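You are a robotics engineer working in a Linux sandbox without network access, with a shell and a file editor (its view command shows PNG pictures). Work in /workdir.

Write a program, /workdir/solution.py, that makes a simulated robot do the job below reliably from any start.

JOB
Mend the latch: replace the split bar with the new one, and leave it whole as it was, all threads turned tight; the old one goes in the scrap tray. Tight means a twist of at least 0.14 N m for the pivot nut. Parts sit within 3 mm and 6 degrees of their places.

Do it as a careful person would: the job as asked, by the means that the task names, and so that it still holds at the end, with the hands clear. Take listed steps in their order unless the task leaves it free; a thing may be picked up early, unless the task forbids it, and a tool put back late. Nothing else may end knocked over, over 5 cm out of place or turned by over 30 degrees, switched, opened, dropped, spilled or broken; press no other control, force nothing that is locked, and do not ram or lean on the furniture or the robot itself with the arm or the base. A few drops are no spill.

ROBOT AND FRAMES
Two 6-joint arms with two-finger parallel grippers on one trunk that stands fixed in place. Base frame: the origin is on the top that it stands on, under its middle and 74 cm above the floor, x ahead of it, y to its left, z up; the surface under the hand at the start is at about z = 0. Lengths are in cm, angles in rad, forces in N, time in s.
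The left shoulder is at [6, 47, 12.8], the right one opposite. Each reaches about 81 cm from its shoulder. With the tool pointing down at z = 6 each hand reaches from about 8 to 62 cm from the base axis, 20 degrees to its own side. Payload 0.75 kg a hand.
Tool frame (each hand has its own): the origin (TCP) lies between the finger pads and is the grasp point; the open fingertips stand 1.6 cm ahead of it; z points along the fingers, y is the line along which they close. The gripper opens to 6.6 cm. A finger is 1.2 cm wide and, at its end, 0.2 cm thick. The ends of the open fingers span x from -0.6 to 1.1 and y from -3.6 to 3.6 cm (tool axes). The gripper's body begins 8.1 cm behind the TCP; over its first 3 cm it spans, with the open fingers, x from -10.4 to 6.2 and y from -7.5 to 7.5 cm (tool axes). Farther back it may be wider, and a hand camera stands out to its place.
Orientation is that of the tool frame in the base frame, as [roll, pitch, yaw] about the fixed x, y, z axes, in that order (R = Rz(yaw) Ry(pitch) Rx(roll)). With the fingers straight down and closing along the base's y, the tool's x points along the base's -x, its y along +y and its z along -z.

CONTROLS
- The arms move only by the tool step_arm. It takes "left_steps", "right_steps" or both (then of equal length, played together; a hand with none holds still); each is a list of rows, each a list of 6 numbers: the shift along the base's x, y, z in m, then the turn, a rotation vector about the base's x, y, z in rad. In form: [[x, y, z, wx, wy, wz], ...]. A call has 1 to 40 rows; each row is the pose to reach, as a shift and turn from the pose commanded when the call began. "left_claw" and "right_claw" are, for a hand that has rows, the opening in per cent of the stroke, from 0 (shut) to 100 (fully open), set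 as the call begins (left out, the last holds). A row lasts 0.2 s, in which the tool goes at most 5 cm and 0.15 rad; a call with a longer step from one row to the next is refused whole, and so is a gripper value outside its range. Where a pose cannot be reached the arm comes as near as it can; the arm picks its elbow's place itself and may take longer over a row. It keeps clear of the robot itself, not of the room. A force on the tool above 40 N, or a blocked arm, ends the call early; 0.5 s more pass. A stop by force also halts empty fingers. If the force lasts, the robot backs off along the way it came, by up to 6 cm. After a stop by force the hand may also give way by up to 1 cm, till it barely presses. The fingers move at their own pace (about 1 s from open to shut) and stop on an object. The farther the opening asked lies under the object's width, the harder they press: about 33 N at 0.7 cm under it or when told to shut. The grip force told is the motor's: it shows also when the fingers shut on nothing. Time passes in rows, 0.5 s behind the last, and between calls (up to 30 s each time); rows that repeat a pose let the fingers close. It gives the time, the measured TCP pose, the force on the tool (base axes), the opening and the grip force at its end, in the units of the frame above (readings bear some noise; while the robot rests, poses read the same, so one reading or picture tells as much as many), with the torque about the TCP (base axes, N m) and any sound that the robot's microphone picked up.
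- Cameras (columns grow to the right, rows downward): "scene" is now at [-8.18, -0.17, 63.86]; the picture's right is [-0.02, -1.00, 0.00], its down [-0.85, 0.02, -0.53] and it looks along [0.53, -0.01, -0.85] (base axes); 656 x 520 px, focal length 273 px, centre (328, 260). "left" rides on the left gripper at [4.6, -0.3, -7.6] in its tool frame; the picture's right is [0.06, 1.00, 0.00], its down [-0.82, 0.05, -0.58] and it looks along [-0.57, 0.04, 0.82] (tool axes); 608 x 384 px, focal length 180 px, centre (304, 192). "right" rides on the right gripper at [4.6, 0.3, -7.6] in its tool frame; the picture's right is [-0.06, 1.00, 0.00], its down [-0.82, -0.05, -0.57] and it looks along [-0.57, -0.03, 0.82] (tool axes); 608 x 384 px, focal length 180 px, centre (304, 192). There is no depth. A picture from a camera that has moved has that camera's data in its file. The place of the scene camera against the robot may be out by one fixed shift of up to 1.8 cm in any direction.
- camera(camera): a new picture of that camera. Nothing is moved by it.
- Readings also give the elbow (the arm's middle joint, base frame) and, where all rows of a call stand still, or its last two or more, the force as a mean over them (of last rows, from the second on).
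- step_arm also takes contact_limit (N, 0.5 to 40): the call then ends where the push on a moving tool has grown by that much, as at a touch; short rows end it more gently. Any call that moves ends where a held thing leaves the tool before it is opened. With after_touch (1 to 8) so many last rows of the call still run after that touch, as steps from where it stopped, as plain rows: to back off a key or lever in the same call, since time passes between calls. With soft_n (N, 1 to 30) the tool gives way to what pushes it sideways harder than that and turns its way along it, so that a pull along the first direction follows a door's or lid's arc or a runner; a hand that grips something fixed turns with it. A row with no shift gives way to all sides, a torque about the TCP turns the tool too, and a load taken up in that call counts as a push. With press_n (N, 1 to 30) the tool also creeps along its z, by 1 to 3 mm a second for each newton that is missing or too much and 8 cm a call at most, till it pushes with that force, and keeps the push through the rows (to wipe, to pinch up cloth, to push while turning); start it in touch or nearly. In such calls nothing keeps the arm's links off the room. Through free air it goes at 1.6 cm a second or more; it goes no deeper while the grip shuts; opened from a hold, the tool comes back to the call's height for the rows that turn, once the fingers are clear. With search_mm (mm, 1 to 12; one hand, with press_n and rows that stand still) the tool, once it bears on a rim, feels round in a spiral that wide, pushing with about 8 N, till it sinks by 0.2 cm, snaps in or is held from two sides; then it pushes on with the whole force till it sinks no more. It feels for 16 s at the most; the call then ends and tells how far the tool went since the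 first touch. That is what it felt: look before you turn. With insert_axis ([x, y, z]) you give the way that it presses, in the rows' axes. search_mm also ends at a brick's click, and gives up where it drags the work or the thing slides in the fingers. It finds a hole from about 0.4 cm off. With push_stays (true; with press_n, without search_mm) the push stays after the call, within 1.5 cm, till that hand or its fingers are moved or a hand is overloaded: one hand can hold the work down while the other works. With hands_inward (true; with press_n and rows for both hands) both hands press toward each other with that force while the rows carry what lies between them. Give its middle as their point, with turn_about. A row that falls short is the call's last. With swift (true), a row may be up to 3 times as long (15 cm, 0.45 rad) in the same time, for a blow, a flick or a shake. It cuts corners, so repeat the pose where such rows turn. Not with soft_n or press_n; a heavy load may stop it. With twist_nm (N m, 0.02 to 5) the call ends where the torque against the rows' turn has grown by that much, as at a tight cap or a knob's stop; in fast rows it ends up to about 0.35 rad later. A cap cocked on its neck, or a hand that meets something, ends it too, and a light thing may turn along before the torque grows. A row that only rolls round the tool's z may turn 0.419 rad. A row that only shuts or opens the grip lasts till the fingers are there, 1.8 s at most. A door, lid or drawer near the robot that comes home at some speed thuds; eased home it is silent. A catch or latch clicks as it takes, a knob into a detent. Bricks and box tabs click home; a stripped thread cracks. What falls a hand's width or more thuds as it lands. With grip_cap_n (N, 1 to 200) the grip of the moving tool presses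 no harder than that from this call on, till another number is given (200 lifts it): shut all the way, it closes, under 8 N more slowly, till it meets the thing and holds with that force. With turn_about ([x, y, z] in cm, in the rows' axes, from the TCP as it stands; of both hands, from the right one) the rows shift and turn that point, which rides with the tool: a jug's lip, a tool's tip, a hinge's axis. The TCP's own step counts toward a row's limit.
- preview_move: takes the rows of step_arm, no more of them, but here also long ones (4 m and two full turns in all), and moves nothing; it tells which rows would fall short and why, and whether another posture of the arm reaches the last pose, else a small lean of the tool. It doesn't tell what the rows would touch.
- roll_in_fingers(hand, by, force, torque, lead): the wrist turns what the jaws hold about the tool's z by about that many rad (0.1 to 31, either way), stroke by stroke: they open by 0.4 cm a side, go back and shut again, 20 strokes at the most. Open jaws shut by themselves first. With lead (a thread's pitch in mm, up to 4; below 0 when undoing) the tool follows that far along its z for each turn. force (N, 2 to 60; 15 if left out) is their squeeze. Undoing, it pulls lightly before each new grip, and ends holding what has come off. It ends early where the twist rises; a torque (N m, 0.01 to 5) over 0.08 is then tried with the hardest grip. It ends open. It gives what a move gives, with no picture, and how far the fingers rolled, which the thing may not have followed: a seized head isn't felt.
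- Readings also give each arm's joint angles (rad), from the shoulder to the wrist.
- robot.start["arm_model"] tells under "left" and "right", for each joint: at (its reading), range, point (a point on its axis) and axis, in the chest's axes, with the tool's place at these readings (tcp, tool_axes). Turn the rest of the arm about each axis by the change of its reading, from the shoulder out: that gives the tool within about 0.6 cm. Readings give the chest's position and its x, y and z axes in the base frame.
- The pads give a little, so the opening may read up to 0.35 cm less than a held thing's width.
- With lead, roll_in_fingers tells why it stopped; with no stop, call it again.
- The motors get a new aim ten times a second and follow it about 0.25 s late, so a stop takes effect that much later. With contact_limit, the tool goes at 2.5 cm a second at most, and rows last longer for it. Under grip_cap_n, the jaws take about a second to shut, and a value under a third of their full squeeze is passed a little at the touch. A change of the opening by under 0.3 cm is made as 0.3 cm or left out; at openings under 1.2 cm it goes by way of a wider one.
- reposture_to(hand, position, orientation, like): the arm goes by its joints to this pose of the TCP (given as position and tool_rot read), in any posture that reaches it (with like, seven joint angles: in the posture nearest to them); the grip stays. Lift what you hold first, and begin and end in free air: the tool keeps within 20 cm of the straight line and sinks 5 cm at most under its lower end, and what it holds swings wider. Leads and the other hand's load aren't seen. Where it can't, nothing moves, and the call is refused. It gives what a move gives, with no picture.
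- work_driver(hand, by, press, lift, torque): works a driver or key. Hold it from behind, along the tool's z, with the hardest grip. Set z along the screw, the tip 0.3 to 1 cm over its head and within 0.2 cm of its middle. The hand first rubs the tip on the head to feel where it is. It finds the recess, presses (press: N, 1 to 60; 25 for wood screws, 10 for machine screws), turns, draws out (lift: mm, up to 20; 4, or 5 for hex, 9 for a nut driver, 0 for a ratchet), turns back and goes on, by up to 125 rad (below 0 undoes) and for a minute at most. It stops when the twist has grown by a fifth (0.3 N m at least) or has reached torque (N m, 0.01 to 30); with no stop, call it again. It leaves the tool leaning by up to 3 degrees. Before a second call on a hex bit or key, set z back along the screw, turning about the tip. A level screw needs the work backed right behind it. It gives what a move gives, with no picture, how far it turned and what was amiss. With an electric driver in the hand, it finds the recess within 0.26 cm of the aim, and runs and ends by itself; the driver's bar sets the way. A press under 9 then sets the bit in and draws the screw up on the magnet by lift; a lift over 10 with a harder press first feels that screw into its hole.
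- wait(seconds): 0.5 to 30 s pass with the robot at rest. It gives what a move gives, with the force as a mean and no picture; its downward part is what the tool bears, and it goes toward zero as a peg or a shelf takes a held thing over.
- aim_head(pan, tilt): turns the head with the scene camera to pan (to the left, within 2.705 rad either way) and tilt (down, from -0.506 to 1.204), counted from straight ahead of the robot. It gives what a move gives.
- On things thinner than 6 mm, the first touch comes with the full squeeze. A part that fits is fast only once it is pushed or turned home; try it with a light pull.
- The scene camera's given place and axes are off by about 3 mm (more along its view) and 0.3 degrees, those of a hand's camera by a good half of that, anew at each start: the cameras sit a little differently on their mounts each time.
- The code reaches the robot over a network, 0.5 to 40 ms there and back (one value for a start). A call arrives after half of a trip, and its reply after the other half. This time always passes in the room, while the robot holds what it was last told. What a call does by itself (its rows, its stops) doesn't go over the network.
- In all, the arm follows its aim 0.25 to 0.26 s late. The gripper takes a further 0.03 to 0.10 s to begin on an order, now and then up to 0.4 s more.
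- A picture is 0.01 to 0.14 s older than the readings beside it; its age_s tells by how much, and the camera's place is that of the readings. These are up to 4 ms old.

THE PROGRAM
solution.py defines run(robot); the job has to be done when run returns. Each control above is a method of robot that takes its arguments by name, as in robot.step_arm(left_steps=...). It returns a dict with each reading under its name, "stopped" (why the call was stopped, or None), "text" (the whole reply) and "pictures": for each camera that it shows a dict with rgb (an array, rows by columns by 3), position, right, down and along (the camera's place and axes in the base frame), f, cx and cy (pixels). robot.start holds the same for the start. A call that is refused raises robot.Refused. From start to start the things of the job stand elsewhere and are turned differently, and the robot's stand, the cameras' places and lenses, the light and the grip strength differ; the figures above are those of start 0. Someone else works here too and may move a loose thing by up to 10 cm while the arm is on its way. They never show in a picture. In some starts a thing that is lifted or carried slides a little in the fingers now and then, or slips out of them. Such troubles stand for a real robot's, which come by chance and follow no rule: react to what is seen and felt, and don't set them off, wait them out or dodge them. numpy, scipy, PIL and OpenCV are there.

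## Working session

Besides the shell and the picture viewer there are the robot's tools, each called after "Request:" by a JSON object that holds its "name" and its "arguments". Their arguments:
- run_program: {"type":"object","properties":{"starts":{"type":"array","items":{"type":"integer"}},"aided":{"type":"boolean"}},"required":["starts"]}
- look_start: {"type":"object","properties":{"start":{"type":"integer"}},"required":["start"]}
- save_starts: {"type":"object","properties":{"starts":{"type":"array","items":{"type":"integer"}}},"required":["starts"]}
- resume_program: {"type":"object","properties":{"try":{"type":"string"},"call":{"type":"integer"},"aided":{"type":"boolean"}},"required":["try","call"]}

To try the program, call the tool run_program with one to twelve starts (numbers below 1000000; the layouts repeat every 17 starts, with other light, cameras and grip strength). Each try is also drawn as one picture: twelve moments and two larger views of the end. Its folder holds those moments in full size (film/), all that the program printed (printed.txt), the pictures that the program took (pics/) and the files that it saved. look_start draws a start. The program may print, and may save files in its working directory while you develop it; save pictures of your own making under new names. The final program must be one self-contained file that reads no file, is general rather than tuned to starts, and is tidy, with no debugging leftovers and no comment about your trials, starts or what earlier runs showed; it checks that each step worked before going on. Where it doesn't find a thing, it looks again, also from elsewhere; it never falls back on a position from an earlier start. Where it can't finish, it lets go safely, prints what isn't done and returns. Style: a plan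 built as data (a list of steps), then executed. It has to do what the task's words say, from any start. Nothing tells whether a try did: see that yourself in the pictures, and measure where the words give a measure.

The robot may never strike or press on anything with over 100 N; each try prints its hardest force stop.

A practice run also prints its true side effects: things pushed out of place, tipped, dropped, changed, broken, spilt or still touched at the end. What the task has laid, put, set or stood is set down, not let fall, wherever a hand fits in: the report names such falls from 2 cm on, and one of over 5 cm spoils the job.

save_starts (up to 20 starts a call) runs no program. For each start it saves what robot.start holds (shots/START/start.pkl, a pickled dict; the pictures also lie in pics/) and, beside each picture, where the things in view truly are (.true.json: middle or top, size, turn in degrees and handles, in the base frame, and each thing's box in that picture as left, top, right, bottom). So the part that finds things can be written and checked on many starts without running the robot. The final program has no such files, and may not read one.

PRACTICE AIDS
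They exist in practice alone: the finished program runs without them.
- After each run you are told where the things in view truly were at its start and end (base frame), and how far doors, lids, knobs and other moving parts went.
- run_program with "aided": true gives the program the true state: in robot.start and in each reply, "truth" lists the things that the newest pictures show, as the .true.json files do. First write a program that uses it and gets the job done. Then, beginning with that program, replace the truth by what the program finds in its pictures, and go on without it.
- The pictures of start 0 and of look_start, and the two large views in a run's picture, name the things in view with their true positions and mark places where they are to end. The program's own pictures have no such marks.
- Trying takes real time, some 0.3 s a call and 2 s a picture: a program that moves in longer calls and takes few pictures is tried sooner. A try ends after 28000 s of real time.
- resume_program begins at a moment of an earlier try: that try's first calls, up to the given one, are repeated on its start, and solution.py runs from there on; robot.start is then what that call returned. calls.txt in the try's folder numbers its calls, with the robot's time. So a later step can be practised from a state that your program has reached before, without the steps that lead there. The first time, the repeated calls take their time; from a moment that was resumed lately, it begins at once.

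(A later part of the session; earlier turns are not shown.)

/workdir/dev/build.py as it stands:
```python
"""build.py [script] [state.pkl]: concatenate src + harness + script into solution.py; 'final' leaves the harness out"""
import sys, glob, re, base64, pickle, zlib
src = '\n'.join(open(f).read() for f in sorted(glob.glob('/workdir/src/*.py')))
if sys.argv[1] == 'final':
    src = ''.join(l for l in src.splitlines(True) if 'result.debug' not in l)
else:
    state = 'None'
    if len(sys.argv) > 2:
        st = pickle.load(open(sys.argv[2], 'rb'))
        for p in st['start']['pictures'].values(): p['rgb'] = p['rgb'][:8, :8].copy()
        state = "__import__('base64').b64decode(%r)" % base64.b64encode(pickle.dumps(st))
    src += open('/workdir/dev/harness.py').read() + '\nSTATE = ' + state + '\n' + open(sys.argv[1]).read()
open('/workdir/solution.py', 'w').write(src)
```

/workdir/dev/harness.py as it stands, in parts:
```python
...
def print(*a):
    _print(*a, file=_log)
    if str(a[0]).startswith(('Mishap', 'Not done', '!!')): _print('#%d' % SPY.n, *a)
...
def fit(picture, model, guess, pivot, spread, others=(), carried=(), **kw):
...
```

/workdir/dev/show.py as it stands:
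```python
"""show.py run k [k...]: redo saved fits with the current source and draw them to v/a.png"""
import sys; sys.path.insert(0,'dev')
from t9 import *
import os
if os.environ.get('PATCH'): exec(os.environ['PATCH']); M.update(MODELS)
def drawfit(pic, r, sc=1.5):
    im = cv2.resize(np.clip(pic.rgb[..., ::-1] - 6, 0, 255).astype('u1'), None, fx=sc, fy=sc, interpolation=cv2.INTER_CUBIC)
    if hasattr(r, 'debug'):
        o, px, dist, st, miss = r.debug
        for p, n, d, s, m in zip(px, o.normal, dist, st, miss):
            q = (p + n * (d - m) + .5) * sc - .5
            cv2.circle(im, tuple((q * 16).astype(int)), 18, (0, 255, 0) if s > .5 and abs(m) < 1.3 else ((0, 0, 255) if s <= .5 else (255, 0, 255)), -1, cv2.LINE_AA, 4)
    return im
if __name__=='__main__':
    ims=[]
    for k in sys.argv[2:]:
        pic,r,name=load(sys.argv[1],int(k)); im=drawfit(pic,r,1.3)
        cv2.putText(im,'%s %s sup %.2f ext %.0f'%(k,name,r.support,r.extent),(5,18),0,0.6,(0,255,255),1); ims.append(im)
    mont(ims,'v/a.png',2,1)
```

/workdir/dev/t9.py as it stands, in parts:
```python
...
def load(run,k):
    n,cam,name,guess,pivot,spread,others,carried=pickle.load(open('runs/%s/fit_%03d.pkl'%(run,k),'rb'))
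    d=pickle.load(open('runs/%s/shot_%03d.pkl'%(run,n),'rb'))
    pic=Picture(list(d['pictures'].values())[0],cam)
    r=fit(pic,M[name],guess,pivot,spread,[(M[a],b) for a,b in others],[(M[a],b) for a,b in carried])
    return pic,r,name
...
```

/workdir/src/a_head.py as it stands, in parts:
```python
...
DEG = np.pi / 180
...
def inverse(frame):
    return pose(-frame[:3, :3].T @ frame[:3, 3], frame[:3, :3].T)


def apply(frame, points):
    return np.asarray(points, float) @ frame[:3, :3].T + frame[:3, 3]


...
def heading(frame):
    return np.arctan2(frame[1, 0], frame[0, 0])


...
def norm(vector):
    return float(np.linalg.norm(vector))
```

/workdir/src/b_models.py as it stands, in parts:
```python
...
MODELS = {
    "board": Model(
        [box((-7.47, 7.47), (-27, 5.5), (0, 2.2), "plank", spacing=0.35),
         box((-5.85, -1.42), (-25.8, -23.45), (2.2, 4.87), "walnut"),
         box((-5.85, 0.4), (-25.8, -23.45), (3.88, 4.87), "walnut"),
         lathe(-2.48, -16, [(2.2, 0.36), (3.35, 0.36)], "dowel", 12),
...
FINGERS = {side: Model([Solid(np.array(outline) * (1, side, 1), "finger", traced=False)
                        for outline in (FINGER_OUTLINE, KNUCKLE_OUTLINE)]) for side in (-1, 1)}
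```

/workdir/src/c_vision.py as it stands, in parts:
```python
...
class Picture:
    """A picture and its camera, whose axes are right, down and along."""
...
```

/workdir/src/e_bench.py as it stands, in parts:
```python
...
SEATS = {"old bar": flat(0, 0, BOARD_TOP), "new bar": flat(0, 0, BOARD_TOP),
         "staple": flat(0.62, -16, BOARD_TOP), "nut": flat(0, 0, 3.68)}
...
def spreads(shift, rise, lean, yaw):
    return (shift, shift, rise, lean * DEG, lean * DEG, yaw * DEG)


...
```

```bash
cd /workdir && for r in runs/02[23]_*; do echo "== $r"; grep -hE "heard: (snap|pop)|'press_n': (2|3)[0-9]" $r/printed.txt | sed -E "s/ +/ /g; s/t[0-9]+ //; s/, 'insert_axis[^}]*\}//; s/ T \[[^]]*\]//; s/15x\[[^]]*\]//" | cut -c1-170; done | head -60
```

```text
== runs/022_start2
#88 l 1x[0. 0. 0. 0. 0. 0.] {'left_claw': 0.0} p [37.95, 1.41, 5.12] r [-3.133, 0.057, -3.142] F [-0.1, 2.3, 3.3] w 2.3 ['heard: pop']
#212 l  {'press_n': 24 p [37.89, 1.36, 5.38] r [-3.11, 0.094, -3.136] F [-5.7, 5.0, 25.0] w 2.3 ['heard: snap']
== runs/022_start3
#77 r 1x[0. 0. 0. 0. 0. 0.] {'right_claw': 0.0} p [38.21, -18.05, 5.26] r [3.127, -0.019, 3.056] F [1.1, -0.7, 6.0] w 2.29 ['heard: pop']
#176 r  {'press_n': 24 p [38.28, -18.03, 5.26] r [3.119, -0.061, 3.052] F [-5.5, -2.3, 25.9] w 2.29 ['heard: snap']
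== runs/023_start10
#90 r 1x[0. 0. 0. 0. 0. 0.] {'right_claw': 0.0} p [38.17, -13.02, 5.2] r [3.129, -0.002, 3.128] F [0.0, 0.0, 5.7] w 2.28 ['heard: pop']
#190 r  {'press_n': 24 p [37.9, -13.01, 5.2] r [3.121, 0.021, 3.119] F [-5.3, -4.4, 26.5] w 2.28 
#191 r  {'press_n': 30 p [37.91, -13.01, 5.2] r [3.119, 0.023, 3.121] F [-5.3, -6.7, 32.0] w 2.28 
== runs/023_start11
#89 l 7x[ 0.06 -0.08 4.71 -0.02 -0.01 0. ] p [37.93, 1.92, 8.36] r [-3.119, -0.008, -3.04] F [-0.4, 0.4, -3.8] w 2.27 ['heard: pop']
#206 l  {'press_n': 24 p [38.29, 1.81, 5.12] r [-3.094, 0.019, -3.04] F [-3.9, 6.1, 25.7] w 2.3 ['heard: snap']
== runs/023_start4
#93 l 1x[0. 0. 0. 0. 0. 0.] {'left_claw': 0.0} p [38.31, 1.58, 5.36] r [-3.114, 0.023, 3.119] F [2.8, -4.2, 4.2] w 2.28 ['heard: pop']
#208 l  {'press_n': 24 p [38.2, 1.54, 5.35] r [-3.096, 0.03, 3.114] F [-2.8, 3.8, 26.0] w 2.28 ['heard: snap']
#209 l 1x[0. 0. 0. 0. 0. 0.] {'left_claw': 59.09090909090909} p [38.29, 1.46, 5.46] r [-3.091, 0.033, 3.115] F [4.9, -5.1, 1.0] w 3.88 ['heard: pop']
== runs/023_start5
#95 l 7x[ 0.06 -0.08 4.61 -0.02 -0.01 -0. ] p [38.13, 2.55, 8.3] r [3.101, -0.016, -3.126] F [0.6, -0.1, -3.2] w 2.28 ['heard: pop']
#217 l  {'press_n': 24 p [38.73, 2.42, 5.07] r [3.133, -0.012, -3.14] F [-2.7, 3.6, 27.1] w 2.28 ['heard: snap']
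== runs/023_start6
#92 r 1x[0. 0. 0. 0. 0. 0.] {'right_claw': 0.0} p [38.0, -18.13, 5.32] r [3.112, -0.023, 3.137] F [-1.7, 0.0, 2.6] w 2.27 ['heard: pop']
#249 r  {'press_n': 24 p [38.37, -18.03, 5.56] r [3.096, -0.113, 3.124] F [-5.1, -4.0, 25.3] w 2.27 ['heard: snap']
== runs/023_start7
#90 l 1x[0. 0. 0. 0. 0. 0.] {'left_claw': 0.0} p [38.25, 2.03, 5.19] r [-3.135, -0.014, -3.091] F [-1.8, 3.9, 4.0] w 2.28 ['heard: pop']
#222 l  {'press_n': 24 p [38.47, 2.13, 5.21] r [-3.114, -0.007, -3.1] F [-4.4, 6.5, 25.4] w 2.3 ['heard: snap']
== runs/023_start8
#95 r 1x[0. 0. 0. 0. 0. 0.] {'right_claw': 0.0} p [38.12, -12.23, 5.16] r [-3.136, 0.06, -3.039] F [3.0, 1.0, 5.4] w 2.29 ['heard: pop']
== runs/023_start9
#91 l 7x[ 0.22 -0.3 5.03 -0.03 -0.02 0. ] p [38.08, 1.93, 8.86] r [-3.093, -0.054, -3.102] F [0.7, -0.5, -3.9] w 2.3 ['heard: pop']
#223 l  {'press_n': 24 p [38.06, 2.22, 5.4] r [-3.067, -0.021, -3.082] F [-6.4, 9.0, 25.6] w 2.3 
#224 l  {'press_n': 30 p [38.07, 2.22, 5.37] r [-3.065, -0.02, -3.082] F [-5.4, 6.9, 33.0] w 2.3 ['heard: snap']
#236 l 7x[ 0.17 -0.24 4.18 -0.02 -0.01 -0. ] p [38.51, 2.02, 8.15] r [-3.081, 0.051, -3.086] F [1.2, 0.9, -2.8] w 2.3 ['heard: pop']
#262 l  {'press_n': 24 p [38.62, 2.19, 5.35] r [-3.082, -0.047, -3.108] F [-3.1, 3.5, 24.7] w 2.3 
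#263 l  {'press_n': 30 p [38.65, 2.19, 5.34] r [-3.081, -0.044, -3.109] F [-7.7, 7.9, 30.2] w 2.3 
#287 l  {'press_n': 24 p [38.7, 2.22, 5.39] r [-3.063, -0.059, -3.103] F [-4.6, 7.0, 24.5] w 2.3 
#288 l  {'press_n': 30 p [38.71, 2.21, 5.39] r [-3.06, -0.056, -3.103] F [-6.7, 8.3, 31.7] w 2.3 
#328 l  {'press_n': 24 p [38.03, 2.21, 5.37] r [-3.07, -0.039, -3.094] F [-3.4, 4.5, 25.3] w 2.3 
#329 l  {'press_n': 30 p [38.04, 2.21, 5.37] r [-3.067, -0.035, -3.093] F [-6.4, 6.9, 31.9] w 2.3 
#368 l  {'press_n': 24 p [38.22, 2.2, 5.39] r [-3.072, -0.061, -3.087] F [-3.8, 4.9, 24.3] w 2.3 ['heard: snap']
```

```bash
cd /workdir && cat > dev/s1.py <<'EOF'
def run(robot):
    side = 'left' if robot.start['left_position'][2] < 10 else 'right'
    def go(rows, **kw):
        rep = robot.step_arm(**{side + '_steps': (np.array(rows, float) / (100, 100, 100, 1, 1, 1)).tolist()}, **kw)
        _print(np.array(rows[-1]), rep[side + '_position'], rep[side + '_tool_rot'], rep[side + '_wrist_force'], [l for l in rep['text'].splitlines() if 'heard' in l])
    for d in ((0, 0.5, 0), (0, 0.5, 0), (0, -1, 0), (0, -0.5, 0), (0, -0.5, 0), (0, 1, 0), (0.5, 0, 0), (0.5, 0, 0), (-1, 0, 0), (-0.5, 0, 0), (-0.5, 0, 0), (1, 0, 0), (0, 0, 0.1), (0, 0, -0.2), (0, 0, 0.1)):
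        go([[d[0] * k, d[1] * k, 0, 0, 0, d[2] * k] for k in (0.33, 0.66, 1, 1)], press_n=24, insert_axis=[0, 0, -1])
EOF
python3 dev/build.py dev/s1.py
```

```text
(no output)
```

Request:
{"name": "resume_program", "arguments": {"try": "024_start9", "call": 229, "aided": true}}

```text
start 9: the program ran to its end; ended at 372 s after 15 calls; force stops 0; side effects: latch staple is still touched; latch staple does not stay where it was left; picture: runs/026_start9/film.png
truly, at the start (base frame, cm): new bar middle [22.4, -12.0, 2.0], turned -2.0 degrees; latch staple middle [38.3, 2.0, 3.6], turned -90.0 degrees; latch keeper middle [35.0, -6.6, 3.6], turned -90.0 degrees; pivot nut middle [37.7, 18.0, 4.9], turned -90.0 degrees; split bar middle [37.7, 6.0, 4.2], turned -90.0 degrees; latch scrap top [36.7, -22.0, 0.4], turned -90.0 degrees; scrap tray middle [36.7, -22.0, 1.5], turned -90.0 degrees; latch leaflet middle [59.1, 13.0, 13.3], turned -92.0 degrees; front shoe middle [24.4, 47.1, 2.5], turned -90.0 degrees
truly, at the end (base frame, cm): new bar middle [38.1, 6.1, 4.2], turned -88.0 degrees; latch staple middle [38.3, 1.9, 3.6], turned -90.0 degrees; latch keeper middle [35.0, -6.6, 3.6], turned -90.0 degrees; pivot nut middle [33.2, 20.7, 3.5], turned -23.0 degrees; split bar middle [36.9, -22.2, 2.4], turned -180.0 degrees; latch scrap top [36.7, -22.0, 0.4], turned -90.0 degrees; latch leaflet middle [59.1, 13.0, 13.3], turned -92.0 degrees; scrap tray middle [36.7, -22.0, 1.5], turned -90.0 degrees
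[0.  0.5 0.  0.  0.  0. ] [38.1, 1.62, 6.72] [-3.039, -0.031, -3.1] [-0.2, -1.1, 24.2] []
[0.  0.5 0.  0.  0.  0. ] [38.1, 1.65, 6.73] [-3.025, -0.024, -3.101] [1.9, -5.1, 24.5] []
[ 0 -1  0  0  0  0] [38.11, 1.61, 6.71] [-3.04, -0.037, -3.105] [-13.9, 17.7, 26.6] []
[ 0.  -0.5  0.   0.   0.   0. ] [38.4, 1.17, 6.67] [-3.039, -0.035, -3.102] [-10.0, 14.2, 24.7] []
[ 0.  -0.5  0.   0.   0.   0. ] [38.52, 0.96, 6.65] [-3.046, -0.039, -3.1] [-13.4, 19.7, 26.6] []
[0 1 0 0 0 0] [38.51, 1.0, 6.67] [-3.026, -0.025, -3.096] [1.3, -3.1, 26.0] []
[0.5 0.  0.  0.  0.  0. ] [38.52, 0.99, 6.66] [-3.028, -0.026, -3.101] [-7.7, 9.8, 24.4] []
[0.5 0.  0.  0.  0.  0. ] [38.53, 0.96, 6.66] [-3.035, -0.033, -3.109] [-13.1, 14.9, 25.4] []
[-1  0  0  0  0  0] [38.52, 0.99, 6.67] [-3.021, -0.023, -3.105] [3.0, -3.1, 26.2] []
[-0.5  0.   0.   0.   0.   0. ] [38.52, 1.0, 6.65] [-3.014, -0.019, -3.098] [3.2, -4.9, 26.7] []
[-0.5  0.   0.   0.   0.   0. ] [38.51, 1.02, 6.65] [-3.006, -0.011, -3.091] [7.4, -8.3, 25.3] []
[1 0 0 0 0 0] [38.52, 1.0, 6.64] [-3.016, -0.018, -3.094] [-7.8, 8.7, 24.2] []
[0.  0.  0.  0.  0.  0.1] [38.54, 1.03, 6.64] [-3.018, -0.028, -3.009] [1.2, -1.4, 29.7] []
[ 0.   0.   0.   0.   0.  -0.2] [38.54, 0.88, 6.66] [-3.018, -0.016, 3.093] [-3.5, 3.6, 21.9] []
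[0.  0.  0.  0.  0.  0.1] [38.58, 0.89, 6.56] [-3.014, -0.021, -3.106] [0.0, -0.1, 26.2] []
```

```bash
cd /workdir && cat > dev/s2.py <<'EOF'
import sys, pickle, glob, re
exec('\n'.join(open(f).read() for f in sorted(glob.glob('/workdir/src/*.py'))))
np.set_printoptions(precision=3, suppress=True, linewidth=200)
ALL = {**MODELS, **FINGERS}
for run in sys.argv[1:]:
    print('==', run)
    snaps = [(int(re.match(r'#(\d+)', l).group(1)), 'SNAP' if 'snap' in l else ('pop' if 'pop' in l else 'press')) for l in open(run + '/log.txt') if 'heard:' in l or re.search(r"press_n': [23]\d", l)]
    seen = set(); out = list(snaps)
    for f in sorted(glob.glob(run + '/fit_*.pkl')):
        n, cam, name, guess, pivot, spread, others, carried = pickle.load(open(f, 'rb'))
        if name != 'board' or n in seen: continue
        seen.add(n)
        d = pickle.load(open(run + '/shot_%03d.pkl' % n, 'rb')); key = list(d['pictures'])[0]
        t = [x for x in d['truth'] if x['name'] == 'latch staple']
        if key == 'scene' or not t or abs(t[0]['centre'][0] - 38.3) > 0.3 or t[0]['centre'][2] > 3.75 or d[key + '_width'] > 2.0 and d[key + '_width'] < 2.5: continue
        pic = Picture(d['pictures'][key], cam)
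        if norm(cam[:3, 3] - t[0]['centre']) > 17: continue
        o = [(ALL[k], p) for k, p in others]; c = [(ALL[k], p) for k, p in carried]
        b = fit(pic, MODELS['board'], guess, pivot, spread, o, c)
        mv = b.pose @ inverse(guess)
        seat = b.pose @ SEATS['staple']
        r = fit(pic, MODELS['staple'], seat, seat, spreads(0.15, 0.02, 0.1, 1.5), o + [(MODELS['board'], b.pose)] + [(m, mv @ p) for m, p in c if m is not MODELS['staple']])
        loc = inverse(seat) @ r.pose
        out.append((n, 'cam %s  staple %s yaw %.2f sup %.2f truth %s %s' % (apply(inverse(seat), cam[:3, 3]).round(1), loc[:2, 3], heading(loc) / DEG, r.support, t[0]['centre'], t[0]['yaw'])))
    for n, s in sorted(out): print(n, s)
EOF
python3 dev/s2.py runs/024_start9 runs/024_start13 runs/024_start16 runs/024_start15 runs/024_start14
```

```text
== runs/024_start9
77 cam [ 1.1 11.5 13.4]  staple [0. 0.] yaw -0.00 sup 0.00 truth [38.3, 2.0, 3.6] -90.0
86 cam [-4.7 -0.8 16.3]  staple [-0.015  0.008] yaw 0.03 sup 0.90 truth [38.3, 2.0, 3.6] -90.0
88 cam [-4.6 -0.4 14.4]  staple [-0.041  0.012] yaw 0.02 sup 0.90 truth [38.3, 2.0, 3.6] -90.0
92 pop
226 cam [-5.  -0.  13.3]  staple [0.04  0.012] yaw -0.21 sup 0.80 truth [38.3, 2.0, 3.7] -90.0
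229 press
233 press
240 press
246 press
251 cam [-4.3 -0.1 16.8]  staple [-0.02   0.018] yaw 0.04 sup 0.91 truth [38.3, 2.0, 3.7] -90.0
254 cam [-4.7 -0.2 14.4]  staple [0.079 0.029] yaw 0.15 sup 0.88 truth [38.3, 2.0, 3.7] -90.0
280 cam [-4.9 -0.1 13.1]  staple [ 0.061 -0.04 ] yaw 0.02 sup 0.81 truth [38.3, 2.0, 3.7] -90.0
282 press
289 SNAP
293 cam [-4.9 -0.4 14.4]  staple [0.014 0.018] yaw 0.20 sup 0.87 truth [38.3, 2.0, 3.6] -90.0
317 cam [ 1.4 11.7 13.4]  staple [0. 0.] yaw -0.00 sup 0.00 truth [38.3, 2.0, 3.6] -90.0
318 cam [ 1.3 11.7 13.5]  staple [0. 0.] yaw 0.00 sup 0.00 truth [38.3, 2.0, 3.6] -90.0
324 cam [ 1.4 11.5 12.3]  staple [0. 0.] yaw -0.00 sup 0.00 truth [38.3, 2.0, 3.6] -90.0
327 cam [ 1.5 11.5 12.1]  staple [0. 0.] yaw -0.00 sup 0.00 truth [38.3, 2.0, 3.6] -90.0
== runs/024_start13
74 cam [ 1.6 11.9 13.6]  staple [0. 0.] yaw 0.00 sup 0.00 truth [38.3, 2.0, 3.6] -90.0
83 cam [-4.8 -1.  16. ]  staple [ 0.004 -0.002] yaw 0.04 sup 0.87 truth [38.3, 2.0, 3.6] -90.0
86 cam [-4.7 -0.3 14.1]  staple [0.011 0.003] yaw 0.11 sup 0.89 truth [38.3, 2.0, 3.6] -90.0
90 pop
231 cam [-4.7 -0.4 13.4]  staple [ 0.047 -0.017] yaw -0.34 sup 0.87 truth [38.3, 2.0, 3.7] -90.0
234 press
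238 press
242 press
247 press
252 cam [-4.4 -0.6 17.2]  staple [-0.002  0.014] yaw -0.31 sup 0.89 truth [38.3, 2.0, 3.7] -90.0
254 cam [-4.7 -0.4 14.3]  staple [0.066 0.018] yaw -0.32 sup 0.88 truth [38.3, 2.0, 3.7] -90.0
278 cam [-5.3 -0.4 13.5]  staple [ 0.09  -0.013] yaw 0.02 sup 0.83 truth [38.3, 2.0, 3.7] -90.0
282 SNAP
286 cam [-4.7 -0.3 14.1]  staple [0.003 0.   ] yaw 0.02 sup 0.87 truth [38.3, 2.0, 3.6] -90.0
294 cam [-0.9 14.9  9.4]  staple [-0.14  -0.051] yaw -1.08 sup 0.69 truth [38.3, 2.0, 3.6] -90.0
296 cam [-0.9 15.   9.3]  staple [ 0.046 -0.056] yaw -1.02 sup 0.85 truth [38.3, 2.0, 3.6] -90.0
313 cam [ 1.5 11.7 13.3]  staple [0. 0.] yaw -0.00 sup 0.00 truth [38.3, 2.0, 3.6] -90.0
314 cam [ 1.5 11.7 13.3]  staple [0. 0.] yaw 0.00 sup 0.00 truth [38.3, 2.0, 3.6] -90.0
322 cam [ 1.5 11.8 12. ]  staple [0. 0.] yaw 0.00 sup 0.00 truth [38.3, 2.0, 3.6] -90.0
== runs/024_start16
89 cam [-4.9  0.2 17.2]  staple [-0.004 -0.   ] yaw 0.18 sup 0.87 truth [38.3, -18.0, 3.6] -90.0
91 cam [-4.7  0.1 14.4]  staple [ 0.017 -0.001] yaw 0.21 sup 0.87 truth [38.3, -18.0, 3.6] -90.0
94 pop
272 cam [-4.8  0.2 13.4]  staple [0.084 0.003] yaw -0.15 sup 0.82 truth [38.3, -18.0, 3.7] -90.0
275 press
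279 press
283 press
287 press
292 cam [-4.3  0.1 16.9]  staple [-0.02  -0.035] yaw 0.24 sup 0.89 truth [38.3, -18.0, 3.7] -90.0
294 cam [-4.4  0.3 14.4]  staple [ 0.009 -0.035] yaw 0.32 sup 0.87 truth [38.3, -18.0, 3.7] -90.0
316 cam [-5.5  0.4 12.9]  staple [0.11  0.005] yaw -0.03 sup 0.64 truth [38.3, -18.0, 3.7] -90.0
319 SNAP
323 cam [-4.8  0.3 14.4]  staple [ 0.027 -0.011] yaw 0.10 sup 0.83 truth [38.3, -18.0, 3.6] -90.0
330 cam [-0.2 14.9  9.2]  staple [-0.047 -0.024] yaw 0.39 sup 0.87 truth [38.3, -18.0, 3.6] -90.0
332 cam [-0.3 14.9  9.2]  staple [ 0.013 -0.017] yaw 0.42 sup 0.96 truth [38.3, -18.0, 3.6] -90.0
== runs/024_start15
74 cam [ 1.7 11.6 13.6]  staple [0. 0.] yaw 0.00 sup 0.00 truth [38.3, 2.0, 3.6] -90.0
84 cam [-4.2 -0.5 16.1]  staple [-0.055  0.005] yaw -0.01 sup 0.89 truth [38.3, 2.0, 3.6] -90.0
87 cam [-4.5 -0.3 14.1]  staple [-0.018  0.005] yaw 0.04 sup 0.89 truth [38.3, 2.0, 3.6] -90.0
90 pop
207 cam [-5.  -0.4 13.7]  staple [ 0.042 -0.019] yaw 0.03 sup 0.82 truth [38.3, 2.0, 3.7] -90.0
211 press
215 press
221 press
226 SNAP
230 cam [-6.9 -0.3 14.3]  staple [ 0.089 -0.002] yaw 0.19 sup 0.73 truth [38.3, 2.0, 3.6] -90.0
237 cam [-0.9 15.   9.3]  staple [-0.143 -0.053] yaw -0.75 sup 0.72 truth [38.3, 2.0, 3.6] -90.0
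239 cam [-0.8 15.   9.3]  staple [ 0.038 -0.055] yaw -0.75 sup 0.85 truth [38.3, 2.0, 3.6] -90.0
256 cam [ 1.5 11.7 13.3]  staple [0. 0.] yaw 0.00 sup 0.00 truth [38.3, 2.0, 3.6] -90.0
257 cam [ 1.5 11.7 13.3]  staple [0. 0.] yaw -0.00 sup 0.00 truth [38.3, 2.0, 3.6] -90.0
264 cam [ 1.6 11.6 12.1]  staple [0. 0.] yaw -0.00 sup 0.00 truth [38.3, 2.0, 3.6] -90.0
272 cam [ 1.9 11.9 13.2]  staple [0. 0.] yaw -0.00 sup 0.00 truth [38.3, 2.0, 3.6] -90.0
273 cam [ 1.9 11.9 13.2]  staple [0. 0.] yaw -0.00 sup 0.00 truth [38.3, 2.0, 3.6] -90.0
279 cam [ 1.6 11.4 11.9]  staple [0. 0.] yaw 0.00 sup 0.00 truth [38.3, 2.0, 3.6] -90.0
281 cam [ 1.6 11.6 11.7]  staple [0. 0.] yaw 0.00 sup 0.00 truth [38.3, 2.0, 3.6] -90.0
== runs/024_start14
85 cam [-4.6 -0.4 16.4]  staple [-0.033  0.011] yaw 0.08 sup 0.90 truth [38.3, 2.0, 3.6] -90.0
88 cam [-4.7 -0.2 14.2]  staple [0.003 0.027] yaw 0.12 sup 0.88 truth [38.3, 2.0, 3.6] -90.0
90 pop
222 cam [-5.2 -0.4 13.2]  staple [0.134 0.035] yaw -0.02 sup 0.77 truth [38.3, 2.0, 3.7] -90.0
226 SNAP
230 cam [-4.8 -0.1 14.1]  staple [0.011 0.03 ] yaw 0.14 sup 0.85 truth [38.3, 2.0, 3.6] -90.0
255 cam [ 2.  11.2 13.4]  staple [0. 0.] yaw -0.00 sup 0.00 truth [38.3, 2.0, 3.6] -90.0
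265 cam [ 1.5 11.9 12.2]  staple [0. 0.] yaw 0.00 sup 0.00 truth [38.3, 2.0, 3.6] -90.0
```

```bash
cd /workdir && cat > dev/s1.py <<'EOF'
def run(robot):
    side = 'left' if robot.start['left_position'][2] < 10 else 'right'
    def go(rows, **kw):
        rep = robot.step_arm(**{side + '_steps': (np.array(rows, float) / (100, 100, 100, 1, 1, 1)).tolist()}, **kw)
        _print(np.array(rows[-1]), rep[side + '_position'], rep[side + '_tool_rot'], rep[side + '_wrist_force'], rep[side + '_ft_torque'], [l for l in rep['text'].splitlines() if 'heard' in l or 'stopped' in l])
    out = np.array([0.58, -0.81 if side == 'left' else 0.81, 0, 0, 0, 0])
    go(np.zeros((10, 6)), press_n=30, insert_axis=[0, 0, -1])
    for d in [-0.4] * 9 + [0.4] * 9:
        go([out * d * k for k in (0.5, 1, 1, 1)], press_n=30, insert_axis=[0, 0, -1])
    for _ in range(4):
        go([[0, 0, -0.25, 0, 0, 0]] * 3)
EOF
python3 dev/build.py dev/s1.py
```

```text
(no output)
```

Request:
{"name": "resume_program", "arguments": {"try": "024_start9", "call": 229, "aided": true}}

```text
start 9: the program ran to its end; ended at 382 s after 23 calls; force stops 3, the hardest at 40 N; side effects: latch bar is still touched; picture: runs/027_start9/film.png
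truly, at the start (base frame, cm): new bar middle [22.4, -12.0, 2.0], turned -2.0 degrees; latch staple middle [38.3, 2.0, 3.6], turned -90.0 degrees; latch keeper middle [35.0, -6.6, 3.6], turned -90.0 degrees; pivot nut middle [37.7, 18.0, 4.9], turned -90.0 degrees; split bar middle [37.7, 6.0, 4.2], turned -90.0 degrees; latch scrap top [36.7, -22.0, 0.4], turned -90.0 degrees; scrap tray middle [36.7, -22.0, 1.5], turned -90.0 degrees; latch leaflet middle [59.1, 13.0, 13.3], turned -92.0 degrees; front shoe middle [24.4, 47.1, 2.5], turned -90.0 degrees
truly, at the end (base frame, cm): new bar middle [38.3, 6.0, 4.2], turned -87.0 degrees; latch staple middle [38.3, 2.0, 3.6], turned -90.0 degrees; latch keeper middle [35.0, -6.6, 3.6], turned -90.0 degrees; pivot nut middle [33.2, 20.7, 3.5], turned -23.0 degrees; split bar middle [36.9, -22.2, 2.4], turned -180.0 degrees; latch scrap top [36.7, -22.0, 0.4], turned -90.0 degrees; scrap tray middle [36.7, -22.0, 1.5], turned -90.0 degrees; latch leaflet middle [59.1, 13.0, 13.3], turned -92.0 degrees
.089] [8.7, -12.7, 32.3] [0.13, 0.07, 0.05] []
[-0.23  0.32 -0.   -0.   -0.   -0.  ] [38.07, 1.97, 6.68] [-2.964, 0.02, -3.087] [12.8, -17.1, 31.7] [0.15, 0.03, 0.11] []
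[-0.23  0.32 -0.   -0.   -0.   -0.  ] [37.94, 2.07, 6.81] [-2.953, 0.028, -3.086] [-3.7, 4.6, -0.4] [-0.06, 0.0, -0.02] ['stopped in row 4 (left hand): the force on the tool passed its limit at 40 N (the readings are from after the stop); the commanded pose is now the measured one']
[-0.23  0.32 -0.   -0.   -0.   -0.  ] [38.04, 1.98, 6.74] [-2.923, 0.047, -3.08] [-2.2, 3.4, 18.9] [0.35, 0.24, -0.03] []
[ 0.23 -0.32  0.    0.    0.    0.  ] [38.16, 1.79, 6.71] [-2.915, 0.052, -3.084] [-11.3, 14.7, 27.8] [0.55, 0.44, -0.09] []
[ 0.23 -0.32  0.    0.    0.    0.  ] [38.27, 1.61, 6.8] [-2.908, 0.056, -3.083] [5.5, -6.6, 3.8] [0.1, 0.06, -0.02] ['stopped in row 3 (left hand): the force on the tool passed its limit at 40 N (the readings are from after the stop); the commanded pose is now the measured one']
[ 0.23 -0.32  0.    0.    0.    0.  ] [38.66, 0.86, 6.26] [-2.873, 0.073, -3.075] [0.3, -2.5, 9.2] [0.16, 0.05, 0.05] []
[ 0.23 -0.32  0.    0.    0.    0.  ] [38.78, 0.18, 5.47] [-2.855, 0.082, -3.08] [-3.6, 4.3, 22.9] [0.28, 0.29, 0.0] []
[ 0.23 -0.32  0.    0.    0.    0.  ] [38.89, 0.07, 5.46] [-2.85, 0.085, -3.082] [-12.8, 17.7, 31.5] [0.45, 0.43, -0.09] []
[ 0.23 -0.32  0.    0.    0.    0.  ] [39.13, -0.22, 5.55] [-2.84, 0.091, -3.08] [6.4, -7.9, 2.1] [0.05, -0.02, -0.01] ['stopped in row 2 (left hand): the force on the tool passed its limit at 40 N (the readings are from after the stop); the commanded pose is now the measured one']
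[ 0.23 -0.32  0.    0.    0.    0.  ] [39.51, -0.74, 5.52] [-2.81, 0.108, -3.075] [-1.3, 1.7, 13.3] [0.18, 0.14, 0.0] []
[ 0.23 -0.32  0.    0.    0.    0.  ] [40.0, -1.41, 5.48] [-2.779, 0.127, -3.068] [-6.1, 9.6, 23.8] [0.23, 0.24, -0.03] []
[ 0.23 -0.32  0.    0.    0.    0.  ] [40.34, -1.9, 5.47] [-2.766, 0.135, -3.067] [-10.4, 15.5, 28.7] [0.27, 0.24, -0.08] []
[ 0.    0.   -0.25  0.    0.    0.  ] [40.46, -2.0, 5.49] [-2.759, 0.138, -3.065] [-10.1, 13.6, 30.9] [0.28, 0.21, -0.05] []
[ 0.    0.   -0.25  0.    0.    0.  ] [40.51, -2.07, 5.49] [-2.756, 0.141, -3.065] [-10.6, 15.4, 32.1] [0.29, 0.26, -0.06] []
[ 0.    0.   -0.25  0.    0.    0.  ] [40.62, -2.15, 5.48] [-2.75, 0.143, -3.063] [-9.9, 15.3, 33.2] [0.23, 0.25, -0.07] []
[ 0.    0.   -0.25  0.    0.    0.  ] [40.67, -2.26, 5.47] [-2.744, 0.148, -3.063] [-11.8, 17.2, 33.7] [0.19, 0.21, -0.08] []
```

```bash
cd /workdir && head -9 runs/027_start9/printed.txt | cut -c1-200
```

```text
[0. 0. 0. 0. 0. 0.] [38.11, 1.6, 6.7] [-3.049, -0.038, -3.1] [-4.0, 5.6, 32.1] [0.54, 0.37, -0.05] []
[-0.23  0.32 -0.   -0.   -0.   -0.  ] [38.11, 1.62, 6.71] [-3.037, -0.03, -3.098] [-2.2, 2.5, 31.4] [0.42, 0.32, -0.02] []
[-0.23  0.32 -0.   -0.   -0.   -0.  ] [38.11, 1.65, 6.71] [-3.023, -0.019, -3.096] [1.7, -1.9, 30.4] [0.3, 0.22, -0.02] []
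[-0.23  0.32 -0.   -0.   -0.   -0.  ] [38.12, 1.68, 6.69] [-3.01, -0.01, -3.096] [3.9, -3.7, 31.7] [0.25, 0.19, -0.01] []
[-0.23  0.32 -0.   -0.   -0.   -0.  ] [38.08, 1.86, 6.64] [-3.0, -0.005, -3.093] [4.0, -6.5, 31.8] [0.21, 0.09, -0.02] ['heard: snap']
[-0.23  0.32 -0.   -0.   -0.   -0.  ] [38.08, 1.91, 6.65] [-2.988, 0.003, -3.091] [6.7, -9.1, 32.2] [0.18, 0.03, 0.02] []
[-0.23  0.32 -0.   -0.   -0.   -0.  ] [38.07, 1.94, 6.68] [-2.976, 0.012, -3.089] [8.7, -12.7, 32.3] [0.13, 0.07, 0.05] []
[-0.23  0.32 -0.   -0.   -0.   -0.  ] [38.07, 1.97, 6.68] [-2.964, 0.02, -3.087] [12.8, -17.1, 31.7] [0.15, 0.03, 0.11] []
[-0.23  0.32 -0.   -0.   -0.   -0.  ] [37.94, 2.07, 6.81] [-2.953, 0.028, -3.086] [-3.7, 4.6, -0.4] [-0.06, 0.0, -0.02] ['stopped in row 4 (left hand): the force on the tool passed its limit at 40 N (
```

```bash
cd /workdir && dev/l.py 024_start13 205 213 "staple,board" 170; echo; dev/l.py 024_start16 140 175 "new bar" 170
```

```text
#205 l t307 2x[0 0 -0.25 0 0 0.] p [37.98,2.33,6.45] r [-3.1,-0.066,3.098] F [2.3,-3.0,3.2] w 2.28
#206 l t308 2x[0 0 -0.25 0 0 0.] p [37.99,2.33,6.16] r [-3.1,-0.065,3.098] F [2.9,-3.4,2.7] w 2.28
#207 l t309 2x[0 0 -0.25 0 0 0.] p [37.99,2.33,5.96] r [-3.098,-0.065,3.098] F [2.4,-2.7,2.8] w 2.28
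#208 l t310 2x[0 0 -0.25 0 0 0.] p [38.0,2.32,5.86] r [-3.098,-0.063,3.098] F [2.1,-2.8,4.4] w 2.28
#209 l t310 2x[0 0 -0.25 0 0 0.] p [38.0,2.32,5.85] r [-3.098,-0.063,3.098] F [-0.1,1.9,6.6] w 2.28
#210 camera left staple[38.3,2.0,3.7] y-91.0 t0
   fit115 board sup 0.63 ext 129 at [36.8 17.35 0.] yaw 0.3 tilt 0.1
   fit116 board sup 0.63 ext 128 at [36.8 17.36 0.] yaw 0.3 tilt 0.1
Mishap: the latch board is not in sight
#211 l t313 7x[0.21 -0.28 4.88 -0.03 -0.02 0.01] p [37.95,2.25,8.46] r [-3.1,-0.073,3.093] F [-0.8,1.2,-4.1] w 2.28
#212 camera left staple[38.2,1.9,6.3] y-90.0 t1
   fit117 board sup 0.92 ext 221 at [36.9 17.39 -0.01] yaw -0.0 tilt 0.1
   fit118 staple sup 0.75 ext 76 at [37.47 1.28 4.9] yaw -0.2 tilt 0.9
   fit119 staple sup 0.74 ext 74 at [37.47 1.27 4.9] yaw -0.2 tilt 1.0
#213 l t315 3x[-0.06 0.24 0.35 0 -0.01 0.] p [38.05,2.27,9.18] r [-3.094,-0.061,3.098] F [7.7,-10.4,0.5] w 2.28

#140 camera right new bar[37.8,-13.9,8.6] y-86.0 t1
   fit63 new bar sup 0.81 ext 102 at [37.62 -14.16 6.51] yaw 3.8 tilt 1.2
   fit64 new bar sup 0.81 ext 102 at [37.62 -14.17 6.51] yaw 3.8 tilt 1.2
#141 r t236 2x[0.68 -0.11 -1.36 0.01 0 0.03] p [37.61,-3.59,7.53] r [-3.101,-0.054,1.703] F [-6.8,-7.7,-1.2] w 2.72
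#142 r t237 2x[-0.45 0.24 0.95 0.02 -0.02 0.02] p [37.68,-3.42,7.52] r [-3.112,-0.058,1.709] F [3.8,3.9,-1.6] w 2.72
#143 r t238 2x[-0.26 -0.12 0.96 0.01 -0.01 0.] p [37.45,-3.4,8.28] r [-3.122,-0.066,1.716] F [7.0,8.6,-0.9] w 2.72
#144 camera right new bar[38.8,-13.8,7.8] y-84.0 t0
   fit66 new bar sup 0.86 ext 106 at [38.55 -14.01 5.77] yaw 5.6 tilt 0.2
#145 r t241 9x[0.07 -0.09 -1.76 -0.01 0.01 -0.] p [37.44,-3.48,7.84] r [-3.124,-0.079,1.715] F [-1.1,-1.9,0.3] w 2.72
#146 r t244 9x[0.08 -0.08 -0.06 -0.01 0 -0.] p [37.6,-3.41,7.85] r [-3.128,-0.071,1.712] F [1.0,1.2,1.4] w 2.72
#147 r t246 9x[-0.08 -0.15 -0.07 0 0.01 0.] p [37.6,-3.81,7.83] r [-3.117,-0.071,1.712] F [0.1,-0.1,1.5] w 2.72
#148 r t248 9x[-0.08 0.25 -0.05 0 0 0.] p [37.62,-3.46,7.66] r [-3.117,-0.064,1.714] F [0.4,0.8,1.7] w 2.72
#149 r t251 9x[-0.1 -0.1 0.12 0.01 0 -0.] p [37.4,-3.5,7.95] r [-3.128,-0.075,1.712] F [0.9,0.5,2.5] w 2.72
#150 r t252 2x[0 0 -0.25 0 0 0.] p [37.44,-3.44,7.69] r [-3.128,-0.075,1.712] F [-0.3,1.4,2.2] w 2.72
#151 r t253 2x[0 0 -0.25 0 0 0.] p [37.38,-3.49,7.42] r [-3.128,-0.075,1.712] F [0.5,-0.3,0.8] w 2.72
#152 r t254 2x[0 0 -0.25 0 0 0.] p [37.42,-3.45,7.26] r [-3.128,-0.075,1.712] F [1.6,1.6,1.2] w 2.72
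#153 r t255 2x[0 0 -0.25 0 0 0.] p [37.38,-3.49,7.03] r [-3.128,-0.075,1.712] F [3.0,3.7,6.9] w 2.72
#154 r t256 2x[0 0 -0.25 0 0 0.] p [37.47,-3.52,6.8] r [-3.133,-0.075,1.712] F [4.0,3.6,1.8] w 2.72
#155 r t257 2x[0 0 -0.25 0 0 0.] p [37.45,-3.55,6.64] r [-3.133,-0.075,1.712] F [0.4,-1.7,2.3] w 2.72
#156 r t258 2x[0 0 -0.25 0 0 0.] p [37.47,-3.52,6.28] r [-3.135,-0.075,1.712] F [2.9,1.6,3.9] w 2.72
#157 r t259 2x[0 0 -0.25 0 0 0.] p [37.49,-3.51,6.04] r [-3.133,-0.075,1.712] F [1.2,-0.3,3.5] w 2.72
#158 r t260 2x[0 0 -0.25 0 0 0.] p [37.49,-3.5,5.99] r [-3.133,-0.074,1.712] F [2.5,-0.6,6.5] w 2.72
#159 camera right new bar[38.8,-13.9,5.0] y-84.0 t3
   fit68 new bar sup 0.86 ext 99 at [38.61 -14.01 2.9] yaw 5.9 tilt 3.2
#160 r t262 8x[0.06 -0.03 0 0 0 0.] p [37.51,-3.49,5.97] r [3.142,-0.068,1.725] F [1.5,-0.3,7.3] w 2.72
#161 camera right new bar[39.0,-13.9,5.0] y-83.0 t3
   fit70 new bar sup 0.89 ext 100 at [38.83 -13.98 2.91] yaw 6.8 tilt 3.3
#162 r t265 8x[0.07 -0.04 0 0 0 0.] p [37.51,-3.49,5.96] r [-3.14,-0.07,1.726] F [-0.4,-0.8,6.1] w 2.72
#163 camera right new bar[39.0,-13.9,5.0] y-83.0 t3
   fit72 new bar sup 0.89 ext 101 at [38.8 -13.99 2.92] yaw 6.6 tilt 3.2
#164 r t268 8x[0.08 -0.05 0 0 0 0.] p [37.49,-3.52,5.95] r [3.141,-0.066,1.726] F [-3.2,-3.5,1.3] w 2.72
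#165 camera right new bar[38.9,-13.9,5.0] y-83.0 t3
   fit74 new bar sup 0.87 ext 102 at [38.75 -14.02 2.92] yaw 6.5 tilt 3.4
#166 r t271 8x[0.1 -0.04 0 0 -0.01 0.] p [37.5,-3.49,5.93] r [3.135,-0.061,1.733] F [-3.9,-6.1,4.3] w 2.72
#167 r t272 2x[0 0 -0.25 0 0 0.] p [37.5,-3.48,5.93] r [3.136,-0.063,1.732] F [-0.3,-0.3,8.9] w 2.72
#168 camera right new bar[39.0,-13.9,5.0] y-83.0 t3
   fit76 new bar sup 0.87 ext 100 at [38.81 -14.01 2.92] yaw 6.6 tilt 3.4
#169 r t275 8x[0.1 -0.06 0 0 -0.01 0.] p [37.52,-3.45,5.91] r [3.133,-0.061,1.735] F [1.1,0.1,9.6] w 2.72
#170 camera right new bar[39.0,-13.9,5.0] y-83.0 t3
   fit78 new bar sup 0.87 ext 100 at [38.85 -13.99 2.92] yaw 6.6 tilt 3.5
#171 r t278 8x[0.09 -0.09 -0.01 0 0 0.] p [37.5,-3.5,5.87] r [3.129,-0.054,1.737] F [-0.1,0.1,8.9] w 2.72
#172 camera right new bar[39.0,-13.9,5.0] y-83.0 t4
   fit80 new bar sup 0.89 ext 101 at [38.85 -14.03 2.92] yaw 6.6 tilt 3.5
#173 r t281 8x[0.13 -0.06 0 0 -0.01 0.] p [37.51,-3.47,5.84] r [3.123,-0.051,1.74] F [1.5,1.2,8.7] w 2.74
Mishap: the new bar does not go on
#174 r t282 7x[0.23 0.31 5.12 0.03 -0.02 -0.] p [37.57,-3.62,8.46] r [3.14,-0.044,1.74] F [-0.7,-0.1,-4.8] w 2.72
#175 camera right new bar[39.0,-14.0,7.7] y-83.0 t3
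   fit82 new bar sup 0.84 ext 99 at [38.82 -14.17 5.53] yaw 6.3 tilt 3.2
   fit83 new bar sup 0.83 ext 99 at [38.82 -14.17 5.53] yaw 6.3 tilt 3.1
```

```bash
cd /workdir && python3 dev/show.py runs/024_start13 115 118 && dev/l.py 024_start15 256 270 "nut" 190
```

```text
Traceback (most recent call last):
  File "/workdir/dev/show.py", line 17, in <module>
    pic,r,name=load(sys.argv[1],int(k)); im=drawfit(pic,r,1.3)
               ~~~~^^^^^^^^^^^^^^^^^^^^
  File "/workdir/dev/t9.py", line 6, in load
    n,cam,name,guess,pivot,spread,others,carried=pickle.load(open('runs/%s/fit_%03d.pkl'%(run,k),'rb'))
                                                             ~~~~^^^^^^^^^^^^^^^^^^^^^^^^^^^^^^^^^^^^^
FileNotFoundError: [Errno 2] No such file or directory: 'runs/runs/024_start13/fit_115.pkl'
```

View /workdir/v/a.png

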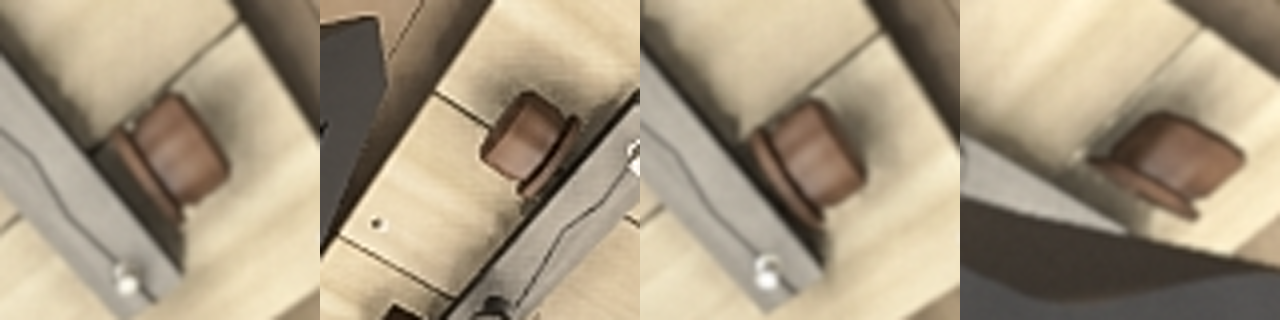

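```bash
cd /workdir && python3 dev/show.py 024_start13 115 118 ; dev/l.py 024_start15 256 270 "nut" 190
```

```text
#256 camera left nut[37.6,17.8,7.1] y-174.0 t1
   fit136 nut sup 0.89 ext 27 at [37.85 17.27 5.81] yaw -155.4 tilt 0.6
#257 camera left nut[37.7,17.8,7.1] y-174.0 t1
   fit138 nut sup 0.89 ext 27 at [37.85 17.26 5.82] yaw -155.4 tilt 0.6
#258 l t390 9x[-0.07 0.6 -1.93 0.02 0.01 -0.] p [37.44,17.35,7.72] r [-3.14,-0.051,-1.093] F [1.5,-1.8,2.0] w 3.0
#259 l t392 9x[0.04 -0.05 -0.14 0 0.01 0.] p [37.49,17.35,7.59] r [3.133,-0.047,-1.092] F [-0.2,-1.0,2.7] w 3.0
#260 l t393 2x[0 0 -0.25 0 0 0.] p [37.56,17.29,7.38] r [3.133,-0.047,-1.092] F [0.1,-1.2,3.0] w 3.0
#261 l t394 2x[0 0 -0.25 0 0 0.] p [37.58,17.35,7.11] r [3.133,-0.047,-1.092] F [0.5,-1.2,2.6] w 3.0
#262 l t395 2x[0 0 -0.25 0 0 0.] p [37.57,17.35,6.97] r [3.133,-0.047,-1.092] F [1.2,-1.2,7.6] w 3.0
#263 l t396 2x[0 0 -0.25 0 0 0.] p [37.62,17.29,6.95] r [3.134,-0.052,-1.092] F [1.1,-2.3,9.3] w 3.0
#264 camera left nut[37.8,17.7,5.8] y-173.0 t2
   fit140 nut sup 0.90 ext 27 at [38.02 17.22 4.52] yaw -155.6 tilt 0.5
#265 l t402 28x[0 0 0 0.1 -0.3 -5.49] p [37.22,17.36,6.88] r [3.098,-0.019,-0.303] F [-5.8,3.2,7.3] w 3.0
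#266 l t404 5x[0 0 0 0 0 0.] {'press_n': 4,'insert_axis': [0,0,1]} p [37.14,17.62,7.27] r [3.112,0.002,-0.311] F [-3.3,2.9,-2.3] w 3.0
#267 l t406 5x[0 0 0 0 0 0.] {'press_n': 4,'insert_axis': [0,0,1]} p [37.14,17.66,7.89] r [3.117,0.014,-0.311] F [-0.2,0.1,-4.5] w 3.0
Mishap: the nut does not catch its thread
#268 camera left nut[37.3,18.1,6.9] y-127.0 t2
   fit142 nut sup 0.82 ext 26 at [37.42 17.59 5.55] yaw -110.7 tilt 1.7
   fit143 nut sup 0.89 ext 27 at [37.44 17.58 5.57] yaw -110.7 tilt 0.7
#269 l t408 6x[0.21 0.16 -0.54 -0.01 0 0.37] p [37.69,17.58,7.95] r [3.11,-0.009,0.057] F [3.1,-1.6,-1.5] w 3.0
#270 l t413 25x[0.34 -0.28 0.66 -0.05 0.14 2.87] p [37.77,17.5,9.01] r [-3.117,-0.014,2.93] F [-2.5,2.6,-0.8] w 3.0
```

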